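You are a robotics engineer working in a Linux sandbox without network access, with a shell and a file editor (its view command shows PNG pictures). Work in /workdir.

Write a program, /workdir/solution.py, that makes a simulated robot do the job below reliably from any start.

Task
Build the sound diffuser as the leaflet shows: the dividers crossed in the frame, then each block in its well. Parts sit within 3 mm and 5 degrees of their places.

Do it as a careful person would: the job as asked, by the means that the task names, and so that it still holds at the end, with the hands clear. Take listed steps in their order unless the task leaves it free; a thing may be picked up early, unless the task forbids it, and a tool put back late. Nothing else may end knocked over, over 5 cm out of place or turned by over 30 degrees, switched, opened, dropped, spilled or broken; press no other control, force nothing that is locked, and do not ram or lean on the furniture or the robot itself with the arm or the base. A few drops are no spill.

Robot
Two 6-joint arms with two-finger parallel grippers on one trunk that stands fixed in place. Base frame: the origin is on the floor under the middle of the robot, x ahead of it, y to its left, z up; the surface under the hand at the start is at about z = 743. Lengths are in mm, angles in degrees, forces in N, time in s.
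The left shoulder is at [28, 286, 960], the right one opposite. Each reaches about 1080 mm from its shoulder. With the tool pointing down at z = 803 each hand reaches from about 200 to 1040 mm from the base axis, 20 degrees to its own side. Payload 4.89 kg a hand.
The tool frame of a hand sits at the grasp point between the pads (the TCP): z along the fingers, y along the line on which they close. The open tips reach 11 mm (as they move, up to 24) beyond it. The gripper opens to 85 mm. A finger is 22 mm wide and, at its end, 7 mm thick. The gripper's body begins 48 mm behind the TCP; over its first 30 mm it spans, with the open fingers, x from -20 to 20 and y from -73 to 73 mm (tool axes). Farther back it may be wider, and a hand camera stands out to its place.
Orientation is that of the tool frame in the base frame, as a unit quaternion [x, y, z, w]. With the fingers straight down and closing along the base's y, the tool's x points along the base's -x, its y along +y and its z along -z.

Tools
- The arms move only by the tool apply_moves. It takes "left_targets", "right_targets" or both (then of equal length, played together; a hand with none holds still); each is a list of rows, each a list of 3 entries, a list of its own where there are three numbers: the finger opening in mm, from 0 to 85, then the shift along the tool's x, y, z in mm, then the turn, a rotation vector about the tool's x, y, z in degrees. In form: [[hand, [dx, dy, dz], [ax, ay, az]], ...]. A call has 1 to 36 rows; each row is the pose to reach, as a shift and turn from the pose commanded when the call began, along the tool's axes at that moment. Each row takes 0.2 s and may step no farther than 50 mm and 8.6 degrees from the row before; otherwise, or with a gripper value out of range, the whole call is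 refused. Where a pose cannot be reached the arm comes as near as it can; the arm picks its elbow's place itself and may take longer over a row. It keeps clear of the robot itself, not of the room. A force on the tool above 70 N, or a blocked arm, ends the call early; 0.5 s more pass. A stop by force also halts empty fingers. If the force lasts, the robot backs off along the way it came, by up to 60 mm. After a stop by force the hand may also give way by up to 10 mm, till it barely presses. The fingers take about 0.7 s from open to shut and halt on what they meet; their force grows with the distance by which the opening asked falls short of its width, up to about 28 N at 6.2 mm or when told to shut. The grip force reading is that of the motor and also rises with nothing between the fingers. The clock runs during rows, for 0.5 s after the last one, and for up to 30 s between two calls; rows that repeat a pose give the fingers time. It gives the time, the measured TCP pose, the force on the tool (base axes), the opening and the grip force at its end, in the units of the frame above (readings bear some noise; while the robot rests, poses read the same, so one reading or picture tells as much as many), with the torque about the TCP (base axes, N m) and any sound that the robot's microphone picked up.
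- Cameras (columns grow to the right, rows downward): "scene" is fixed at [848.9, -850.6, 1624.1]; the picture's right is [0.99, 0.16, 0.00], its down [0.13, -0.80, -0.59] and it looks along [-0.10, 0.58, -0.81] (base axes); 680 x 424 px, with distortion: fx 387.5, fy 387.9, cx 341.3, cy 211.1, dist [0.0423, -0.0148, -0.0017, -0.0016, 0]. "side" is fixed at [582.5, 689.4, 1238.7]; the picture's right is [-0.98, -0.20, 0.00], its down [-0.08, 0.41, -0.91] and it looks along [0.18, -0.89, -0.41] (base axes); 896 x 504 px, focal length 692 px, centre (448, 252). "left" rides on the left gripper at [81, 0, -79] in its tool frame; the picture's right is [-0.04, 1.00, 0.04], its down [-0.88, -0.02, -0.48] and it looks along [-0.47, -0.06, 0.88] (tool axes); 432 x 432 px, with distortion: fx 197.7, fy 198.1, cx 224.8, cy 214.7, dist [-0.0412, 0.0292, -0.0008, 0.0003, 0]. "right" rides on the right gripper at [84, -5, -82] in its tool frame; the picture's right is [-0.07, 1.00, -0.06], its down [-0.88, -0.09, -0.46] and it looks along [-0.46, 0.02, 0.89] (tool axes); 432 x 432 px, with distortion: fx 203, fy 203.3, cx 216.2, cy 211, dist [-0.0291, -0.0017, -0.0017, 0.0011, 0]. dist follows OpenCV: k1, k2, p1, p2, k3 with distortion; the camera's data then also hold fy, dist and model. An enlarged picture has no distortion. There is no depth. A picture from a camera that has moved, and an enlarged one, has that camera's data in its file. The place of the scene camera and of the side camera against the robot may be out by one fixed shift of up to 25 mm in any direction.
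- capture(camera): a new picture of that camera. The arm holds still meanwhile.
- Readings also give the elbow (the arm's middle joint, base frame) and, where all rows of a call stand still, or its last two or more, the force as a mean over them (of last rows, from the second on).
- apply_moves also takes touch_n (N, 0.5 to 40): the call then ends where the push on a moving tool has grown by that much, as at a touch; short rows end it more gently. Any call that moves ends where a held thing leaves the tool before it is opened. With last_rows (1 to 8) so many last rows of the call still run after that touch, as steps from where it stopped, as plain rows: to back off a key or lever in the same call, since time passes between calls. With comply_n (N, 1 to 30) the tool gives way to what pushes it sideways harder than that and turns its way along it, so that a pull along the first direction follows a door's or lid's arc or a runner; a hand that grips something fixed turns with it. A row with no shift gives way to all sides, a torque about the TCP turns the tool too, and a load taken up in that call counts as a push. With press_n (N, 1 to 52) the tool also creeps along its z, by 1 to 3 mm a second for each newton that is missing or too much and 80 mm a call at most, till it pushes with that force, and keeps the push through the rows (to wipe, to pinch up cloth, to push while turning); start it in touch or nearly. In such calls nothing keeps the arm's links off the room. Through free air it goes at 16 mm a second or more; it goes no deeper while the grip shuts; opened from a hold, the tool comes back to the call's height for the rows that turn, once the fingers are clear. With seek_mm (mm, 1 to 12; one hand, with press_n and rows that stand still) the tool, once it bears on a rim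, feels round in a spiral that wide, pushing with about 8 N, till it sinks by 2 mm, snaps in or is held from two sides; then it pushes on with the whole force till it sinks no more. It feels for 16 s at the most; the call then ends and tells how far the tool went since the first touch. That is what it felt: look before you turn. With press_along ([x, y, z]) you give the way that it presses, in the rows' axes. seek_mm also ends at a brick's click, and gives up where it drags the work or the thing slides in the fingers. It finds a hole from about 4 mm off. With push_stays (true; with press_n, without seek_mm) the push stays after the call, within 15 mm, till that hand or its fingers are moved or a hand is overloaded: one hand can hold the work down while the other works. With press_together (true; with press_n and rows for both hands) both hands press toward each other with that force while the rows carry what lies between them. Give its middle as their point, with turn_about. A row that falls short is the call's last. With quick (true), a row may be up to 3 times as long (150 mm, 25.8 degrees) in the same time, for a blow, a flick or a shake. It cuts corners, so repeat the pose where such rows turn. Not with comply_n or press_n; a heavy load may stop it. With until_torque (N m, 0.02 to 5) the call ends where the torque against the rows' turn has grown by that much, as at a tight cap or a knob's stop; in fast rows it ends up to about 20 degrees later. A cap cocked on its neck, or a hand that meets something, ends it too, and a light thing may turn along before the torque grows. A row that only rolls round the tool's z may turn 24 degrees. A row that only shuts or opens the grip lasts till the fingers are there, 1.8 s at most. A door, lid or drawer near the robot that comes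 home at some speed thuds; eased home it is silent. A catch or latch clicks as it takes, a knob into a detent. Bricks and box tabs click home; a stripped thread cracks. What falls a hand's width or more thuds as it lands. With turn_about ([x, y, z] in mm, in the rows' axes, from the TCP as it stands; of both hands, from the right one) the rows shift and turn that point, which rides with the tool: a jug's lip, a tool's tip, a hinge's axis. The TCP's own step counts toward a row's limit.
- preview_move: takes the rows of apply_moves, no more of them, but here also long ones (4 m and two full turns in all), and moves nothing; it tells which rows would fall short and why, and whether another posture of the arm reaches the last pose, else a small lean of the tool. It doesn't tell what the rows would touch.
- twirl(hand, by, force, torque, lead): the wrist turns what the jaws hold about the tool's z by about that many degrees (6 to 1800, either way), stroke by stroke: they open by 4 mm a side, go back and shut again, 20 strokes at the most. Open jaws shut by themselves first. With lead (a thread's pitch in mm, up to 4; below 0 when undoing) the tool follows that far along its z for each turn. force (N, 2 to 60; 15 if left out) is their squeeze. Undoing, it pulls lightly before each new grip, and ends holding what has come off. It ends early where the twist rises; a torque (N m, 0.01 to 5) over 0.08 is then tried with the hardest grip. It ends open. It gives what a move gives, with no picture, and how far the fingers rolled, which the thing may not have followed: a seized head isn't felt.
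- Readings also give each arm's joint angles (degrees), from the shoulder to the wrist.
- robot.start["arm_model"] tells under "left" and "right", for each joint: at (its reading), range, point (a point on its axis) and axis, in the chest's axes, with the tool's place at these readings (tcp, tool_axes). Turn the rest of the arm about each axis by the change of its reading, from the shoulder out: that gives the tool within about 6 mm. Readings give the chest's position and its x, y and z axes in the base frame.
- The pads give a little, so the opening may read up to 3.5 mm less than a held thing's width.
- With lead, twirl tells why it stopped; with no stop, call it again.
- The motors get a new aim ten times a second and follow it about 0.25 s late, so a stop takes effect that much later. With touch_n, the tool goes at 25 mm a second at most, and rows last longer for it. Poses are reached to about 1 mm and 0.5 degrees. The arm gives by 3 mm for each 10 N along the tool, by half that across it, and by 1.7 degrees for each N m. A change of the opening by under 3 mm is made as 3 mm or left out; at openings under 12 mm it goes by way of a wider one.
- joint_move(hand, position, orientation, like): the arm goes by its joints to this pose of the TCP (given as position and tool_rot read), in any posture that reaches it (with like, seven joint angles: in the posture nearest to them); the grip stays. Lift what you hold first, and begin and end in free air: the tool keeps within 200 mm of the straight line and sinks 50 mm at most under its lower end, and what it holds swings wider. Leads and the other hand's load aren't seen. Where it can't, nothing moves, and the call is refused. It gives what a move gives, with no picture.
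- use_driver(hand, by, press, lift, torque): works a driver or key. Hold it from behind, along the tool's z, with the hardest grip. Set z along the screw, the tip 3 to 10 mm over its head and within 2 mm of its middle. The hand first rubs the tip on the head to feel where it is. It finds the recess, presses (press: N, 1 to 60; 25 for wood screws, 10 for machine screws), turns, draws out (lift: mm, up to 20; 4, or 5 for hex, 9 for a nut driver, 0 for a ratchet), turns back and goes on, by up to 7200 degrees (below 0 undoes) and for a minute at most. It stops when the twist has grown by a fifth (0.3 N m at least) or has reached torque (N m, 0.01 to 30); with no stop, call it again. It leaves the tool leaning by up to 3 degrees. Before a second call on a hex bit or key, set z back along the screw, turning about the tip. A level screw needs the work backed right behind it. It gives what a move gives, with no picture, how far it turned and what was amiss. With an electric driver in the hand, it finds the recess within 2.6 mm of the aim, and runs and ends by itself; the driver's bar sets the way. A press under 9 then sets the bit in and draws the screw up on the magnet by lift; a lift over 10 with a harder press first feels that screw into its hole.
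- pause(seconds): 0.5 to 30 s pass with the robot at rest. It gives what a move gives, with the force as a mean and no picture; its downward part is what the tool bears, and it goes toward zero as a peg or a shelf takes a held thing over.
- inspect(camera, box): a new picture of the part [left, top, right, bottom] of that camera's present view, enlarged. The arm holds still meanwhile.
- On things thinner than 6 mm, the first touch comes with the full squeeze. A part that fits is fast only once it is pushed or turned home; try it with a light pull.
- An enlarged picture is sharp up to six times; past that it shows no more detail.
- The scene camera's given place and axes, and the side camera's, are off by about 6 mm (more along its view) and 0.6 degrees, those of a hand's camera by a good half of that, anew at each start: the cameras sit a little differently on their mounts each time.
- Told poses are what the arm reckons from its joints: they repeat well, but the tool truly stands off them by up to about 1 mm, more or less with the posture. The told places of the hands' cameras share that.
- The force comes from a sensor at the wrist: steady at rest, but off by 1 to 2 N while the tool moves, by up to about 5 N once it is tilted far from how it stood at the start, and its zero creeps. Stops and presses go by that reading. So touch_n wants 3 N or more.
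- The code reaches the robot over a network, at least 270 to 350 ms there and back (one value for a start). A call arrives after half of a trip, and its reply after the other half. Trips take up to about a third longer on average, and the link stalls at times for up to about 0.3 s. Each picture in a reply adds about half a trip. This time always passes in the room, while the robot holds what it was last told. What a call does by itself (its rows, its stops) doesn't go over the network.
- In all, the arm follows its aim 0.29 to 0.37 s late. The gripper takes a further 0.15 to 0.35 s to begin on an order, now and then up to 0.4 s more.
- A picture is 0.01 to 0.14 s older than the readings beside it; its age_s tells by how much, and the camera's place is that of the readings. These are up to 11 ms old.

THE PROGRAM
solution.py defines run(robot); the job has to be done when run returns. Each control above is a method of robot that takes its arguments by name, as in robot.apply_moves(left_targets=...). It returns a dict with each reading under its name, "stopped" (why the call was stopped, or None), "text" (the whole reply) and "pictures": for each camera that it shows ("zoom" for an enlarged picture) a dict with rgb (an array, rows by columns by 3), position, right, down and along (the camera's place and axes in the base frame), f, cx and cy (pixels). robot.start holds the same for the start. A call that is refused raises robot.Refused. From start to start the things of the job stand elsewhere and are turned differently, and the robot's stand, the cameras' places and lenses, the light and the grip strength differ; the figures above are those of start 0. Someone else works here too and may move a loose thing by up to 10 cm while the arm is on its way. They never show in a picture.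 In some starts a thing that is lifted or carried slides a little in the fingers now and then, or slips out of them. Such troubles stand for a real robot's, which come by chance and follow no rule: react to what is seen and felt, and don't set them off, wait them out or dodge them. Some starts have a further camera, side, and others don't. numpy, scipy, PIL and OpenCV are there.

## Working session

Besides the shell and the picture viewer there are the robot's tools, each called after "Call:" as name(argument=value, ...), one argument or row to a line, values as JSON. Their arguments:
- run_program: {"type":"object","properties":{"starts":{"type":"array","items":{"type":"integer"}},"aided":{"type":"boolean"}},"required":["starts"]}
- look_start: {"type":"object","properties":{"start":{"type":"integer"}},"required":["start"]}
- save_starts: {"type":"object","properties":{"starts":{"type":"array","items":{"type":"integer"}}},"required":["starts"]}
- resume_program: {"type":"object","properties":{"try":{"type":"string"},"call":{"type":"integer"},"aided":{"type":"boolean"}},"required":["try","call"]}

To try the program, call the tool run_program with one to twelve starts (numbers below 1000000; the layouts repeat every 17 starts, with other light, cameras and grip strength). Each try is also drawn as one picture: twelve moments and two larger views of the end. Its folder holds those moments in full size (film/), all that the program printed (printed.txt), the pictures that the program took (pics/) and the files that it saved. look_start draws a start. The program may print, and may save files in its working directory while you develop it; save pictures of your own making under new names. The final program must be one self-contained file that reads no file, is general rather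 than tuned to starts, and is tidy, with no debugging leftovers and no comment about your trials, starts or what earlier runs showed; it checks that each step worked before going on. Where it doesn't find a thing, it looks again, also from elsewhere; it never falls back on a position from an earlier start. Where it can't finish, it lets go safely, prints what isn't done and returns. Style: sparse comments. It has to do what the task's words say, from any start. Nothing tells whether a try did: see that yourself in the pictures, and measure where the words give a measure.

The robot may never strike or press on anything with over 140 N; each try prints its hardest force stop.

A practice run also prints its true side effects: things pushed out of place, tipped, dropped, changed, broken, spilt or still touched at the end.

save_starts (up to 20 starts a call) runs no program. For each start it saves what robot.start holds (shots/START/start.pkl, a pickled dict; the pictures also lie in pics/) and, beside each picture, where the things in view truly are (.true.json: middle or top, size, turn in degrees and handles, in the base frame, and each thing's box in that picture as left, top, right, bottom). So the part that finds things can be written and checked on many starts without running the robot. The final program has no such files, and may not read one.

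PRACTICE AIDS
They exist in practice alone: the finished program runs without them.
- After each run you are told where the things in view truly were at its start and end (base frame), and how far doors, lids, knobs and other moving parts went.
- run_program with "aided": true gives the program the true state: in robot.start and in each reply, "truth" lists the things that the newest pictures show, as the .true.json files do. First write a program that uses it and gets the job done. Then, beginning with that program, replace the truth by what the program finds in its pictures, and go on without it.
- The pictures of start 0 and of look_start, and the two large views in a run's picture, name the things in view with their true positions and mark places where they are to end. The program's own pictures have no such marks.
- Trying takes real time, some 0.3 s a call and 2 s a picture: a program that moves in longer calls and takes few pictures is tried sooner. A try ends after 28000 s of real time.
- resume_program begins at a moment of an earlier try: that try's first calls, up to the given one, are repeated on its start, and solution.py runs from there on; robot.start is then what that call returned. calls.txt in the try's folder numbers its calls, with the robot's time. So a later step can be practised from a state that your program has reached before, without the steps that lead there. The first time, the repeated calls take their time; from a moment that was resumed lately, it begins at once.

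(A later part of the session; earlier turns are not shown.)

Call:
run_program(
  starts=[0,2,3,7,9,13,15,16],
  aided=true,
)

```text
start 0: the program ran to its end; ended at 1650 s after 866 calls; force stops 0; side effects: none; picture: runs/015_start0/film.png
truly, at the start (base frame, mm): upper divider middle [841.0, 109.0, 765.0], turned -105.0 degrees; upper divider middle [997.0, 68.0, 765.0], turned 75.0 degrees; upper divider middle [958.0, 78.0, 765.0], turned -105.0 degrees; lower divider middle [919.0, 89.0, 765.0], turned -105.0 degrees; lower divider middle [880.0, 99.0, 765.0], turned 75.0 degrees; lower divider middle [1036.0, 58.0, 765.0], turned -105.0 degrees; short block middle [729.0, -502.0, 769.0], turned 31.0 degrees; short block middle [675.0, -154.0, 769.0], turned 152.0 degrees; short block middle [599.0, -218.0, 769.0], turned 130.0 degrees; short block middle [944.0, -588.0, 769.0], turned 171.0 degrees; medium block middle [639.0, -619.0, 783.0], turned 64.0 degrees; medium block middle [957.0, -349.0, 783.0], turned -20.0 degrees; medium block middle [710.0, -409.0, 783.0], turned -68.0 degrees; medium block middle [826.0, -641.0, 783.0], turned 176.0 degrees; tall block middle [569.0, -310.0, 796.0], turned -65.0 degrees; tall block middle [666.0, -467.0, 796.0], turned -115.0 degrees
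truly, at the end (base frame, mm): 
Not done: 4 medium block(s) not in place.
Not done: 4 tall block(s) not in place.
cpu 212 seated 10

start 2: the program ran to its end; ended at 1548 s after 910 calls; force stops 0; side effects: none; picture: runs/015_start2/film.png
truly, at the start (base frame, mm): upper divider middle [801.0, 157.0, 760.0], turned -105.0 degrees; upper divider middle [920.0, 143.0, 760.0], turned 75.0 degrees; upper divider middle [843.0, 158.0, 760.0], turned 75.0 degrees; lower divider middle [881.0, 148.0, 760.0], turned -105.0 degrees; lower divider middle [958.0, 128.0, 760.0], turned -105.0 degrees; lower divider middle [996.0, 118.0, 760.0], turned -105.0 degrees; short block middle [567.0, -162.0, 764.0], turned -148.0 degrees; short block middle [605.0, -508.0, 764.0], turned 46.0 degrees; short block middle [668.0, -421.0, 764.0], turned -69.0 degrees; short block middle [1014.0, -480.0, 764.0], turned 62.0 degrees; medium block middle [563.0, -370.0, 777.0], turned -23.0 degrees; medium block middle [830.0, -454.0, 777.0], turned -40.0 degrees; medium block middle [844.0, -608.0, 777.0], turned -180.0 degrees; medium block middle [693.0, -63.0, 777.0], turned -46.0 degrees; tall block middle [841.0, -277.0, 790.0], turned -7.0 degrees; tall block middle [546.0, -254.0, 790.0], turned -105.0 degrees
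truly, at the end (base frame, mm): upper divider middle [840.0, -68.0, 763.0], turned -15.0 degrees; upper divider middle [827.0, -117.0, 763.0], turned -15.0 degrees; upper divider middle [814.0, -167.0, 763.0], turned -15.0 degrees; lower divider middle [778.0, -105.0, 763.0], turned -105.0 degrees; lower divider middle [827.0, -118.0, 763.0], turned -105.0 degrees; lower divider middle [876.0, -130.0, 763.0], turned -105.0 degrees; short block middle [822.0, -36.0, 774.0], turned -105.0 degrees; short block middle [746.0, -123.0, 774.0], turned 166.0 degrees; short block middle [907.0, -112.0, 774.0], turned -15.0 degrees; short block middle [832.0, -198.0, 774.0], turned 166.0 degrees; medium block middle [796.0, -136.0, 787.0], turned -14.0 degrees; medium block middle [881.0, -210.0, 787.0], turned 75.0 degrees; medium block middle [760.0, -74.0, 787.0], turned -105.0 degrees; medium block middle [871.0, -49.0, 787.0], turned 165.0 degrees; tall block middle [845.0, -148.0, 800.0], turned -15.0 degrees; tall block middle [809.0, -86.0, 800.0], turned -105.0 degrees
cpu 136 seated 18

start 3: the program ran to its end; ended at 1507 s after 941 calls; force stops 0; side effects: none; picture: runs/015_start3/film.png
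truly, at the start (base frame, mm): upper divider middle [755.0, 51.0, 760.0], turned -104.0 degrees; upper divider middle [782.0, 55.0, 760.0], turned -104.0 degrees; upper divider middle [822.0, 44.0, 760.0], turned -104.0 degrees; lower divider middle [857.0, 17.0, 760.0], turned -104.0 degrees; lower divider middle [902.0, 31.0, 760.0], turned -104.0 degrees; lower divider middle [941.0, 14.0, 760.0], turned -104.0 degrees; short block middle [454.0, -347.0, 765.0], turned 28.0 degrees; short block middle [779.0, -453.0, 765.0], turned -1.0 degrees; short block middle [592.0, -385.0, 765.0], turned -146.0 degrees; short block middle [574.0, -506.0, 765.0], turned -79.0 degrees; medium block middle [876.0, -699.0, 778.0], turned 93.0 degrees; medium block middle [908.0, -408.0, 778.0], turned -135.0 degrees; medium block middle [767.0, -683.0, 778.0], turned 113.0 degrees; medium block middle [679.0, -401.0, 778.0], turned 162.0 degrees; tall block middle [945.0, -623.0, 792.0], turned 18.0 degrees; tall block middle [558.0, -176.0, 792.0], turned 144.0 degrees
truly, at the end (base frame, mm): upper divider middle [769.0, -221.0, 764.0], turned 165.0 degrees; upper divider middle [756.0, -272.0, 764.0], turned 166.0 degrees; upper divider middle [782.0, -169.0, 764.0], turned 166.0 degrees; lower divider middle [820.0, -234.0, 764.0], turned -105.0 degrees; lower divider middle [769.0, -221.0, 764.0], turned -104.0 degrees; lower divider middle [718.0, -208.0, 764.0], turned -104.0 degrees; short block middle [418.0, -349.0, 761.0], turned 169.0 degrees; short block middle [853.0, -215.0, 774.0], turned -14.0 degrees; short block middle [776.0, -304.0, 774.0], turned -104.0 degrees; short block middle [763.0, -138.0, 774.0], turned -104.0 degrees; medium block middle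 [876.0, -699.0, 778.0], turned 93.0 degrees; medium block middle [908.0, -408.0, 778.0], turned -135.0 degrees; medium block middle [767.0, -683.0, 778.0], turned 113.0 degrees; medium block middle [679.0, -401.0, 778.0], turned 162.0 degrees; tall block middle [945.0, -623.0, 792.0], turned 18.0 degrees; tall block middle [558.0, -176.0, 792.0], turned 144.0 degrees
Not done: 1 short block(s) not in place.
Not done: 4 medium block(s) not in place.
Not done: 4 tall block(s) not in place.
cpu 138 seated 9

start 7: the program ran to its end; ended at 1047 s after 492 calls; force stops 0; side effects: none; picture: runs/015_start7/film.png
truly, at the start (base frame, mm): upper divider middle [661.0, 407.0, 752.0], turned -82.0 degrees; upper divider middle [698.0, 406.0, 752.0], turned -83.0 degrees; upper divider middle [734.0, 417.0, 752.0], turned -82.0 degrees; lower divider middle [771.0, 422.0, 752.0], turned -82.0 degrees; lower divider middle [808.0, 427.0, 752.0], turned -82.0 degrees; lower divider middle [844.0, 432.0, 752.0], turned -82.0 degrees; short block middle [830.0, -49.0, 755.0], turned 100.0 degrees; short block middle [1059.0, -133.0, 755.0], turned -98.0 degrees; short block middle [796.0, -305.0, 755.0], turned 164.0 degrees; short block middle [924.0, 6.0, 755.0], turned 135.0 degrees; medium block middle [684.0, -253.0, 768.0], turned 11.0 degrees; medium block middle [618.0, 29.0, 768.0], turned -152.0 degrees; medium block middle [764.0, -106.0, 768.0], turned -89.0 degrees; medium block middle [616.0, -75.0, 768.0], turned -116.0 degrees; tall block middle [926.0, 88.0, 780.0], turned -79.0 degrees; tall block middle [746.0, -33.0, 780.0], turned 128.0 degrees
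truly, at the end (base frame, mm): upper divider middle [789.0, 104.0, 754.0], turned 8.0 degrees; upper divider middle [783.0, 152.0, 754.0], turned 8.0 degrees; upper divider middle [761.0, 378.0, 749.0], turned -106.0 degrees; lower divider middle [736.0, 145.0, 754.0], turned -82.0 degrees; lower divider middle [783.0, 152.0, 754.0], turned -82.0 degrees; lower divider middle [830.0, 158.0, 754.0], turned -83.0 degrees; short block middle [830.0, -49.0, 755.0], turned 100.0 degrees; short block middle [1059.0, -133.0, 755.0], turned -98.0 degrees; short block middle [796.0, -305.0, 755.0], turned 164.0 degrees; short block middle [924.0, 6.0, 755.0], turned 135.0 degrees; medium block middle [684.0, -253.0, 768.0], turned 11.0 degrees; medium block middle [618.0, 29.0, 768.0], turned -152.0 degrees; medium block middle [764.0, -106.0, 768.0], turned -89.0 degrees; medium block middle [616.0, -75.0, 768.0], turned -116.0 degrees; tall block middle [926.0, 88.0, 780.0], turned -79.0 degrees; tall block middle [746.0, -33.0, 780.0], turned 128.0 degrees
Not done: 1 upper divider(s) not in place.
Not done: 4 short block(s) not in place.
Not done: 4 medium block(s) not in place.
Not done: 4 tall block(s) not in place.
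cpu 195 seated 5

start 9: the program ran to its end; ended at 477 s after 206 calls; force stops 0; side effects: none; picture: runs/015_start9/film.png
truly, at the start (base frame, mm): upper divider middle [674.0, 36.0, 767.0], turned -86.0 degrees; upper divider middle [713.0, 39.0, 767.0], turned -86.0 degrees; upper divider middle [751.0, 42.0, 767.0], turned -86.0 degrees; lower divider middle [790.0, 44.0, 767.0], turned -86.0 degrees; lower divider middle [815.0, 29.0, 767.0], turned -86.0 degrees; lower divider middle [868.0, 50.0, 767.0], turned -86.0 degrees; short block middle [895.0, -707.0, 771.0], turned 13.0 degrees; short block middle [722.0, -745.0, 771.0], turned 28.0 degrees; short block middle [950.0, -355.0, 771.0], turned -103.0 degrees; short block middle [687.0, -561.0, 771.0], turned 96.0 degrees; medium block middle [663.0, -467.0, 784.0], turned 122.0 degrees; medium block middle [619.0, -147.0, 784.0], turned -38.0 degrees; medium block middle [890.0, -488.0, 784.0], turned -92.0 degrees; medium block middle [1039.0, -677.0, 784.0], turned 90.0 degrees; tall block middle [518.0, -361.0, 796.0], turned 134.0 degrees; tall block middle [853.0, -585.0, 796.0], turned -11.0 degrees
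truly, at the end (base frame, mm): upper divider middle [674.0, 36.0, 767.0], turned -86.0 degrees; upper divider middle [713.0, 39.0, 767.0], turned -86.0 degrees; upper divider middle [751.0, 42.0, 767.0], turned -86.0 degrees; lower divider middle [784.0, -227.0, 770.0], turned -86.0 degrees; lower divider middle [834.0, -223.0, 770.0], turned -86.0 degrees; lower divider middle [564.0, 3.0, 748.0], turned -55.0 degrees; short block middle [895.0, -707.0, 771.0], turned 13.0 degrees; short block middle [722.0, -745.0, 771.0], turned 28.0 degrees; short block middle [950.0, -355.0, 771.0], turned -103.0 degrees; short block middle [687.0, -561.0, 771.0], turned 96.0 degrees; medium block middle [663.0, -467.0, 784.0], turned 122.0 degrees; medium block middle [619.0, -147.0, 784.0], turned -38.0 degrees; medium block middle [890.0, -488.0, 784.0], turned -92.0 degrees; medium block middle [1039.0, -677.0, 784.0], turned 90.0 degrees; tall block middle [518.0, -361.0, 796.0], turned 134.0 degrees; tall block middle [853.0, -585.0, 796.0], turned -11.0 degrees
Not done: 1 lower divider(s) not in place.
Not done: 3 upper divider(s) not in place.
Not done: 4 short block(s) not in place.
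Not done: 4 medium block(s) not in place.
Not done: 4 tall block(s) not in place.
cpu 612 seated 2

start 13: the program ran to its end; ended at 1516 s after 871 calls; force stops 0; side effects: none; picture: runs/015_start13/film.png
truly, at the start (base frame, mm): upper divider middle [768.0, 462.0, 752.0], turned -99.0 degrees; upper divider middle [806.0, 425.0, 752.0], turned -94.0 degrees; upper divider middle [864.0, 437.0, 752.0], turned -97.0 degrees; lower divider middle [891.0, 427.0, 752.0], turned -97.0 degrees; lower divider middle [943.0, 427.0, 752.0], turned -97.0 degrees; lower divider middle [983.0, 423.0, 752.0], turned -97.0 degrees; short block middle [878.0, -41.0, 756.0], turned 46.0 degrees; short block middle [791.0, -209.0, 756.0], turned 152.0 degrees; short block middle [595.0, 130.0, 756.0], turned -136.0 degrees; short block middle [1064.0, -115.0, 756.0], turned -90.0 degrees; medium block middle [581.0, -224.0, 769.0], turned 162.0 degrees; medium block middle [781.0, -81.0, 769.0], turned -52.0 degrees; medium block middle [955.0, 0.0, 769.0], turned 56.0 degrees; medium block middle [944.0, -231.0, 769.0], turned 142.0 degrees; tall block middle [699.0, -47.0, 782.0], turned 168.0 degrees; tall block middle [564.0, -23.0, 782.0], turned -28.0 degrees
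truly, at the end (base frame, mm): upper divider middle [853.0, 218.0, 755.0], turned 173.0 degrees; upper divider middle [840.0, 116.0, 755.0], turned 173.0 degrees; upper divider middle [846.0, 167.0, 755.0], turned 173.0 degrees; lower divider middle [898.0, 161.0, 755.0], turned -97.0 degrees; lower divider middle [795.0, 173.0, 755.0], turned 83.0 degrees; lower divider middle [847.0, 167.0, 755.0], turned -97.0 degrees; short block middle [863.0, 87.0, 766.0], turned 83.0 degrees; short block middle [768.0, 150.0, 766.0], turned 173.0 degrees; short block middle [926.0, 184.0, 766.0], turned -97.0 degrees; short block middle [831.0, 246.0, 766.0], turned -97.0 degrees; medium block middle [818.0, 144.0, 779.0], turned 173.0 degrees; medium block middle [882.0, 239.0, 779.0], turned -7.0 degrees; medium block middle [914.0, 81.0, 779.0], turned 83.0 degrees; medium block middle [774.0, 202.0, 779.0], turned 173.0 degrees; tall block middle [824.0, 195.0, 792.0], turned -7.0 degrees; tall block middle [932.0, 234.0, 792.0], turned -7.0 degrees
cpu 149 seated 18

start 15: the program ran to its end; ended at 1135 s after 454 calls; force stops 0; side effects: none; picture: runs/015_start15/film.png
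truly, at the start (base frame, mm): upper divider middle [772.0, 322.0, 751.0], turned 92.0 degrees; upper divider middle [926.0, 327.0, 751.0], turned -88.0 degrees; upper divider middle [811.0, 324.0, 751.0], turned -88.0 degrees; lower divider middle [849.0, 325.0, 751.0], turned -88.0 degrees; lower divider middle [888.0, 326.0, 751.0], turned -88.0 degrees; lower divider middle [734.0, 321.0, 751.0], turned 92.0 degrees; short block middle [735.0, -96.0, 755.0], turned 56.0 degrees; short block middle [717.0, -237.0, 755.0], turned -37.0 degrees; short block middle [853.0, -330.0, 755.0], turned -18.0 degrees; short block middle [1033.0, -275.0, 755.0], turned -157.0 degrees; medium block middle [905.0, -109.0, 768.0], turned 56.0 degrees; medium block middle [593.0, -403.0, 768.0], turned 8.0 degrees; medium block middle [1011.0, -380.0, 768.0], turned 24.0 degrees; medium block middle [714.0, -343.0, 768.0], turned 7.0 degrees; tall block middle [609.0, -250.0, 781.0], turned -165.0 degrees; tall block middle [679.0, 42.0, 781.0], turned -144.0 degrees
truly, at the end (base frame, mm): upper divider middle [772.0, 322.0, 751.0], turned 92.0 degrees; upper divider middle [928.0, 327.0, 751.0], turned -88.0 degrees; upper divider middle [811.0, 324.0, 751.0], turned -88.0 degrees; lower divider middle [833.0, 54.0, 754.0], turned -88.0 degrees; lower divider middle [912.0, 301.0, 746.0], turned -88.0 degrees; lower divider middle [883.0, 55.0, 754.0], turned 92.0 degrees; short block middle [735.0, -96.0, 755.0], turned 56.0 degrees; short block middle [717.0, -237.0, 755.0], turned -37.0 degrees; short block middle [853.0, -330.0, 755.0], turned -18.0 degrees; short block middle [1033.0, -275.0, 755.0], turned -157.0 degrees; medium block middle [905.0, -109.0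, 768.0], turned 56.0 degrees; medium block middle [593.0, -403.0, 768.0], turned 8.0 degrees; medium block middle [1011.0, -380.0, 768.0], turned 24.0 degrees; medium block middle [714.0, -343.0, 768.0], turned 7.0 degrees; tall block middle [609.0, -250.0, 781.0], turned -165.0 degrees; tall block middle [679.0, 42.0, 781.0], turned -144.0 degrees
Not done: 1 lower divider(s) not in place.
Not done: 3 upper divider(s) not in place.
Not done: 4 short block(s) not in place.
Not done: 4 medium block(s) not in place.
Not done: 4 tall block(s) not in place.
cpu 312 seated 2

start 16: the program ran to its end; ended at 2089 s after 1046 calls; force stops 0; side effects: none; picture: runs/015_start16/film.png
truly, at the start (base frame, mm): upper divider middle [788.0, 257.0, 759.0], turned -103.0 degrees; upper divider middle [815.0, 259.0, 759.0], turned -103.0 degrees; upper divider middle [841.0, 238.0, 759.0], turned -105.0 degrees; lower divider middle [887.0, 226.0, 759.0], turned -102.0 degrees; lower divider middle [946.0, 221.0, 759.0], turned -103.0 degrees; lower divider middle [985.0, 212.0, 759.0], turned -103.0 degrees; short block middle [607.0, -6.0, 763.0], turned -47.0 degrees; short block middle [722.0, -311.0, 763.0], turned 81.0 degrees; short block middle [604.0, -395.0, 763.0], turned -75.0 degrees; short block middle [642.0, -500.0, 763.0], turned 83.0 degrees; medium block middle [730.0, -428.0, 777.0], turned -129.0 degrees; medium block middle [719.0, -172.0, 777.0], turned -125.0 degrees; medium block middle [557.0, -303.0, 777.0], turned 163.0 degrees; medium block middle [673.0, 66.0, 777.0], turned 28.0 degrees; tall block middle [940.0, -161.0, 790.0], turned -67.0 degrees; tall block middle [814.0, -215.0, 790.0], turned -148.0 degrees
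truly, at the end (base frame, mm): upper divider middle [821.0, -27.0, 762.0], turned 167.0 degrees; upper divider middle [809.0, -78.0, 762.0], turned 167.0 degrees; upper divider middle [832.0, 24.0, 762.0], turned -13.0 degrees; lower divider middle [871.0, -39.0, 762.0], turned -103.0 degrees; lower divider middle [820.0, -27.0, 762.0], turned -103.0 degrees; lower divider middle [769.0, -15.0, 762.0], turned 77.0 degrees; short block middle [828.0, -110.0, 773.0], turned -103.0 degrees; short block middle [813.0, 55.0, 773.0], turned 77.0 degrees; short block middle [739.0, -35.0, 773.0], turned -13.0 degrees; short block middle [903.0, -19.0, 773.0], turned 77.0 degrees; medium block middle [864.0, 44.0, 786.0], turned 167.0 degrees; medium block middle [788.0, -47.0, 786.0], turned -103.0 degrees; medium block middle [750.0, 16.0, 786.0], turned -103.0 degrees; medium block middle [879.0, -121.0, 786.0], turned -13.0 degrees; tall block middle [914.0, 31.0, 800.0], turned -103.0 degrees; tall block middle [840.0, -58.0, 800.0], turned 167.0 degrees
cpu 341 seated 18
```

```bash
cd /workdir && cat > dev/sum.sh <<'E'
#!/bin/bash
# sum.sh RUN N : compact trouble log
grep -E "DROP|TROUBLE|search|audit|clearing|pressed|taken|set down|Error|drag|DRAG|leant|out of reach|far off" runs/$1/notes.txt | grep -v -E "left the tool|None$" | sed -E 's/^ *([0-9]+)\.[0-9] c[0-9]+/\1/; s/\.[0-9]+ +/ /3g; s/ +/ /g' | awk '{k=$0; sub(/^[0-9]+ p[0-9]+/,"",k); if(k==last){n++} else {if(n)print "   x"n+1; n=0; print substr($0,1,110)}; last=k} END {if(n)print "   x"n+1}' | tail -${2:-30}
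E
chmod +x dev/sum.sh; for s in 0 3 9; do echo == $s; dev/sum.sh 015_start$s 22; done
```

```text
== 0
1052 p223 TROUBLE a short part is not where it was
1074 p228 search short 0 170 5 0.79 [ 667.99 -238 770 0 -0 -138.42]
1101 p232 DROP short [ 934.54 -584.68 914 -0 -0 -8.86] height 143.28
1110 p232 TROUBLE a short part slipped from the fingers
1130 p237 search short 0 170 5 0.78 [1069.05 -554 765 84 -36 -35.17]
1130 p237 FORCED DRAG short [1069.05 -554.92 765 84 -36 -35.17]
1152 p237 dragged short [-35.7 -35. 0. ] [ 1.1 -0 5.7] -3.43
1175 p242 search short 0 170 5 0.81 [1032.95 -588 766 42 100 100.53]
1211 p247 set down [ 1.6 -2.6 0.3] 5.77
1319 p281 DROP medium [ 709.73 -409.28 888 0 -0 22.46] height 104.26
1328 p281 TROUBLE a medium part slipped from the fingers
1349 p286 search medium 0 170 5 0.78 [ 618.96 -420 765 16 -88 16.95]
1349 p286 FORCED DRAG medium [ 618.96 -420.65 765 16 -88 16.95]
1367 p286 dragged medium [-46.5 -18.38 0. ] [-0 -0 2.1] -0.07
1389 p291 search medium 0 170 5 0.8 [ 580.25 -435 765 57 84 84.85]
1404 p294 !! {'right hand out of reach, approached as far as the arm can': "row 5 (row 5: the arm would meet t
1407 p294 TROUBLE the fingers did not close on a medium part
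1432 p299 search medium 0 170 5 0.82 [ 580.2 -435 765 57 84 84.83]
1446 p302 !! {'right hand out of reach, approached as far as the arm can': "row 5 (row 5: the arm would meet t
1450 p302 TROUBLE the fingers did not close on a medium part
1455 p302 TROUBLE the right arm has no free way
   x56
== 3
1464 p213 !! {'right hand out of reach, approached as far as the arm can': "row 1 (row 1: the arm would meet t
1464 p213 TROUBLE the right arm was stopped on its way: out of reach
1468 p213 !! {'right hand out of reach, approached as far as the arm can': "row 1 (row 1: the arm would meet t
1470 p213 !! {'right hand out of reach, approached as far as the arm can': "row 1 (row 1: the arm would meet t
1470 p213 TROUBLE the right arm was stopped on its way: out of reach
1473 p213 !! {'right hand out of reach, approached as far as the arm can': "row 1 (row 1: the arm would meet t
1475 p213 !! {'right hand out of reach, approached as far as the arm can': "row 1 (row 1: the arm would meet t
1475 p213 TROUBLE the right arm was stopped on its way: out of reach
1479 p213 !! {'right hand out of reach, approached as far as the arm can': "row 1 (row 1: the arm would meet t
1480 p213 !! {'right hand out of reach, approached as far as the arm can': "row 1 (row 1: the arm would meet t
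1480 p213 TROUBLE the right arm was stopped on its way: out of reach
1484 p213 !! {'right hand out of reach, approached as far as the arm can': "row 1 (row 1: the arm would meet t
1486 p213 !! {'right hand out of reach, approached as far as the arm can': "row 1 (row 1: the arm would meet t
1486 p213 TROUBLE the right arm was stopped on its way: out of reach
1490 p213 !! {'right hand out of reach, approached as far as the arm can': "row 1 (row 1: the arm would meet t
1491 p213 !! {'right hand out of reach, approached as far as the arm can': "row 1 (row 1: the arm would meet t
1491 p213 TROUBLE the right arm was stopped on its way: out of reach
1495 p213 !! {'right hand out of reach, approached as far as the arm can': "row 1 (row 1: the arm would meet t
1496 p213 !! {'right hand out of reach, approached as far as the arm can': "row 1 (row 1: the arm would meet t
1496 p213 TROUBLE the right arm was stopped on its way: out of reach
1500 p213 !! {'right hand out of reach, approached as far as the arm can': "row 1 (row 1: the arm would meet t
   x2
== 9
235 p56 DROP lower [ 739.62 -226.72 851 0 -0 93.83] height 90.32
246 p56 TROUBLE a lower part slipped from the fingers
268 p61 search lower 0 170 5 0.81 [ 723.01 -230 786 68 -63 -67.73]
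268 p61 FORCED DRAG lower [ 723.01 -230.73 786 68 -63 -67.73]
292 p61 dragged lower [ 3.54 -49.87 0. ] [ 0 -0 -0.6] -0.54
314 p66 search lower 0 170 5 0.8 [ 723.56 -239 772 61 -68 -61.08]
352 p71 !! {'left hand out of reach, approached as far as the arm can': 'row 15 (row 15: the arm would meet th
352 p71 TROUBLE the left arm was stopped on its way: out of reach
367 p73 !! {'left hand out of reach, approached as far as the arm can': 'row 16 (row 16: the arm would meet th
367 p73 TROUBLE the left arm was stopped on its way: out of reach
381 p75 !! {'left hand out of reach, approached as far as the arm can': 'row 15 (row 15: the arm would meet th
381 p75 TROUBLE the left arm was stopped on its way: out of reach
396 p77 !! {'left hand out of reach, approached as far as the arm can': 'row 16 (row 16: the arm would meet th
396 p77 TROUBLE the left arm was stopped on its way: out of reach
416 p78 set down [ 1. -1.1 -0.5] 133.38
```

```bash
cd /workdir && for s in 7 15; do echo == $s; dev/sum.sh 015_start$s 24; done; grep -h -A9 "FORCED" runs/015_start{2,13,16}/notes.txt | grep -E "FORCED|dragged|search" | cut -c1-110 | head -30
```

```text
== 7
378 p88 search upper 0 170 5 0.86 [761.24 378 748 -57 77 -83.69]
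408 p91 TROUBLE the fingers did not close on a upper part
433 p96 search upper 0 170 5 0.87 [761.41 378 748 -57 77 -83.45]
462 p99 TROUBLE the fingers did not close on a upper part
485 p104 search upper 0 170 5 0.86 [761.34 378 748 -57 76 -83.75]
515 p107 TROUBLE the fingers did not close on a upper part
541 p112 search upper 0 170 5 0.87 [761.32 378 748 73 55 58.33]
569 p115 TROUBLE the fingers did not close on a upper part
592 p120 search upper 0 170 5 0.86 [761.17 378 748 -58 77 -83.22]
623 p123 TROUBLE the fingers did not close on a upper part
648 p128 search upper 0 170 5 0.86 [761.1 378 748 -57 77 -83.36]
678 p131 TROUBLE the fingers did not close on a upper part
702 p136 search upper 0 170 5 0.86 [761.32 378 748 72 54 58.83]
776 p154 DROP upper [711.35 346.91 911 0 0 74.88] height 165.25
784 p154 TROUBLE a upper part slipped from the fingers
806 p159 search upper 0 170 5 0.83 [ 703.17 348 748 54 -87 -103.13]
806 p159 FORCED DRAG upper [ 703.17 348.14 748 54 -87 -103.13]
831 p159 dragged upper [-28.82 -40.86 0. ] [-0 0 0.5] 0.03
853 p164 search upper 0 170 5 0.82 [703.23 347 748 -73 -45 38.28]
883 p167 TROUBLE the fingers did not close on a upper part
907 p172 search upper 0 170 5 0.83 [ 703.32 347 747 53 -86 -103.39]
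935 p175 TROUBLE the fingers did not close on a upper part
959 p180 search upper 0 170 5 0.82 [703.12 348 748 -71 -44 39.18]
1010 p186 taken None 4.8 [-1.6 3 1.3] [-0 0 -0 -0 0 0.24]
== 15
568 p101 search lower 0 170 5 0.71 [912.37 299 745 90 -87 -53.06]
595 p106 search lower 0 141.29 5 0.74 [911 300 746 99 -96 -44.15]
617 p106 dragged lower [-26.28 42.53 0. ] [ 0 -0 -0.7] 4.05
639 p111 search lower 0 170 5 0.71 [912.65 299 745 -89 -92 53.26]
666 p116 search lower 0 141.29 5 0.73 [911 299 747 -97 -99 45.47]
689 p116 dragged lower [-26.27 42.54 0. ] [-0 -0 -1.2] 2.68
711 p121 search lower 0 170 5 0.72 [912.61 299 747 93 -88 -53.86]
738 p126 search lower 0 141.29 5 0.74 [912 299 745 92 -89 -51.17]
766 p126 dragged lower [-72.69 68.67 0. ] [-0 -0 -1.1] 4.67
787 p131 search lower 0 170 5 0.73 [912.8 300 745 -90 -93. 52.17]
815 p136 search lower 0 141.29 5 0.74 [911 299 746 98 -96 -44.22]
837 p136 dragged lower [-26.27 42.54 0. ] [-0 -0 -0.9] 3.52
859 p141 search lower 0 170 5 0.76 [911.75 299 746 101 -98 -42.17]
881 p141 dragged lower [-26.32 42.51 0. ] [-0 0. -0.9] 3.62
902 p146 search lower 0 170 5 0.74 [912.65 300 745 92 -90 -50.43]
929 p151 search lower 0 141.29 5 0.74 [911 299 746 -96 -99 46.27]
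957 p151 dragged lower [-72.66 68.71 0. ] [-0 0. -1.3] 5.4
979 p156 search lower 0 170 5 0.72 [912.38 299 745 -87 -90 54.75]
1005 p161 search lower 0 141.29 5 0.75 [911 300. 747 99 -96 -44.13]
1027 p161 dragged lower [-26.26 42.55 0. ] [ 0. 0 -0.7] 3.04
1049 p166 search lower 0 170 5 0.71 [912.54 299 745 91 -88 -52.43]
1075 p171 search lower 0 141.29 5 0.73 [ 911 300 747 -97 -100 44.92]
1098 p171 dragged lower [-26.22 42.57 0. ] [-0 -0 -1.3] 3.3
1120 p176 search lower 0 170 5 0.76 [911.63 299 747 101 -98 -42.31]
 569.4 c341 p151 FORCED DRAG short [913.67 -74.31 800.47  81.58 -45.94 -46.08]
 586.3 c345 p151  dragged short [-42.86 -25.74   0.  ] [-0.6 -0.2  0.3] -1.0
 606.2 c357 p156 search short 0 170 5 0.74 [910.94 -75.55 800.76  80.78 -47.79 -47.18]
1027.8 c595 p255 FORCED DRAG medium [647.13  48.15 760.04  89.91   4.72   4.72]
1045.4 c600 p255  dragged medium [  5.24 -49.72   0.  ] [0.5 2.2 3.2] 0.06
1066.3 c612 p260 search medium 0 170 5 0.81 [650.17  16.24 760.22  89.9    4.9    4.9 ]
1215.5 c705 p302 FORCED DRAG medium [ 847.83 -515.46  759.99   21.13  116.03  116.03]
1229.4 c709 p302  dragged medium [17.63 46.79  0.  ] [-0.2 -2.2  2.6] -0.39
1250.4 c721 p307 search medium 0 170 5 0.83 [ 863.57 -475.2   760.47   21.23  115.96  115.96]
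 184.6 c86 p29 FORCED DRAG lower [905.42 222.89 763.96 -62.04 -69.87  55.62]
 207.6 c90 p29  dragged lower [-49.69   5.58   0.  ] [ 1.3 -0.4  2.9] 2.02
 228.8 c102 p34 search lower 0 170 5 0.81 [859.73 227.07 763.85 -59.68 -76.33  61.1 ]
 804.6 c463 p200 FORCED DRAG short [ 977.03 -137.72  752.6    57.63   84.93   84.93]
 828.4 c468 p200  dragged short [46.46 18.47  0.  ] [-1.  -0.5  3.3] -0.31
 849.0 c480 p205 search short 0 170 5 0.78 [1012.34 -124.62  754.53   78.21  -53.28  -53.06]
1155.7 c671 p293 FORCED DRAG tall [802.08 -50.36 751.82  -5.33 -89.91  -4.1 ]
1180.1 c676 p293  dragged tall [-49.73   5.23   0.  ] [1.2 0.7 2.7] 0.37
1200.8 c688 p298 search tall 0 170 5 0.76 [760.05 -45.44 753.44 124.55  -6.99 123.92]
 301.1 c149 p55 FORCED DRAG lower [933.25 158.23 769.58 -69.77  67.24 -80.39]
 324.0 c153 p55  dragged lower [17.71 46.76  0.  ] [ 0.1 -0.6 -0.1] -0.51
 346.0 c165 p60 search lower 0 170 5 0.81 [933.29 158.22 769.87 -69.22  66.48 -81.04]
 492.0 c243 p90 FORCED DRAG lower [795.59 -12.23 765.29 -49.56  77.18 -76.8 ]
 737.7 c354 p137 FORCED DRAG upper [768.42 147.89 764.61 -76.4   11.81 -36.63]
 763.8 c358 p137  dragged upper [27.68 41.64  0.  ] [-1.6 -4.2  7.8] 1.43
 785.7 c370 p142 search upper 0 170 5 0.85 [792.1  181.94 767.51 -84.32  18.68 -20.  ]
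 785.7 c370 p142 FORCED DRAG upper [842.99 239.51 753.66 -52.81 -41.46  68.87]
 785.7 c370 p142 FORCED DRAG upper [806.   261.21 751.1  -63.54 -50.42  64.87]
 811.1 c374 p142  dragged upper [11.22 48.73  0.  ] [ 0.6 -2.7  2.9] 8.91
 833.4 c386 p147 search upper 0 170 5 0.64 [805.87 261.89 752.97 -64.02 -50.18  64.92]
```

```bash
cd /workdir && grep -m2 "would meet" runs/015_start{0,3,9}/notes.txt | cut -c1-700; wc -l src/*.py; cat build.sh
```

```text
runs/015_start0/notes.txt:1404.0 c727 p294   !! {'right hand out of reach, approached as far as the arm can': "row 5 (row 5: the arm would meet the robot's body; short by 4.0 mm and 0.0 degrees)"}
runs/015_start0/notes.txt:1446.2 c749 p302   !! {'right hand out of reach, approached as far as the arm can': "row 5 (row 5: the arm would meet the robot's body; short by 4.0 mm and 0.0 degrees)"}
runs/015_start3/notes.txt: 877.0 c476 p213   !! {'right hand out of reach, approached as far as the arm can': "row 18 (row 18: the arm would meet the robot's body; short by 11.0 mm and 10.0 degrees)"}
runs/015_start3/notes.txt: 880.9 c479 p213   !! {'right hand out of reach, approached as far as the arm can': "row 1 (row 1: the arm would meet the robot's body; short by 9.0 mm and 0.0 degrees)"}
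runs/015_start9/notes.txt: 352.1 c175 p71   !! {'left hand out of reach, approached as far as the arm can': 'row 15 (row 15: the arm would meet the other arm; short by 8.0 mm and 0.0 degrees)'}
runs/015_start9/notes.txt: 367.1 c182 p73   !! {'left hand out of reach, approached as far as the arm can': 'row 16 (row 16: the arm would meet the other arm; short by 18.0 mm and 0.0 degrees)'}
   218 src/10_geo.py
   208 src/20_arm.py
   228 src/30_see.py
   339 src/40_find.py
   321 src/50_cell.py
   275 src/60_plan.py
   137 src/65_watch.py
   341 src/70_job.py
  2067 total
#!/bin/bash
# build.sh dev | final
cd /workdir
if [ "$1" = final ]; then cat src/*.py | grep -v '#dbg$' > solution.py; else cat src/*.py dev/wrap.py $2 > solution.py; fi
python3 -m py_compile solution.py && wc -l solution.py
```

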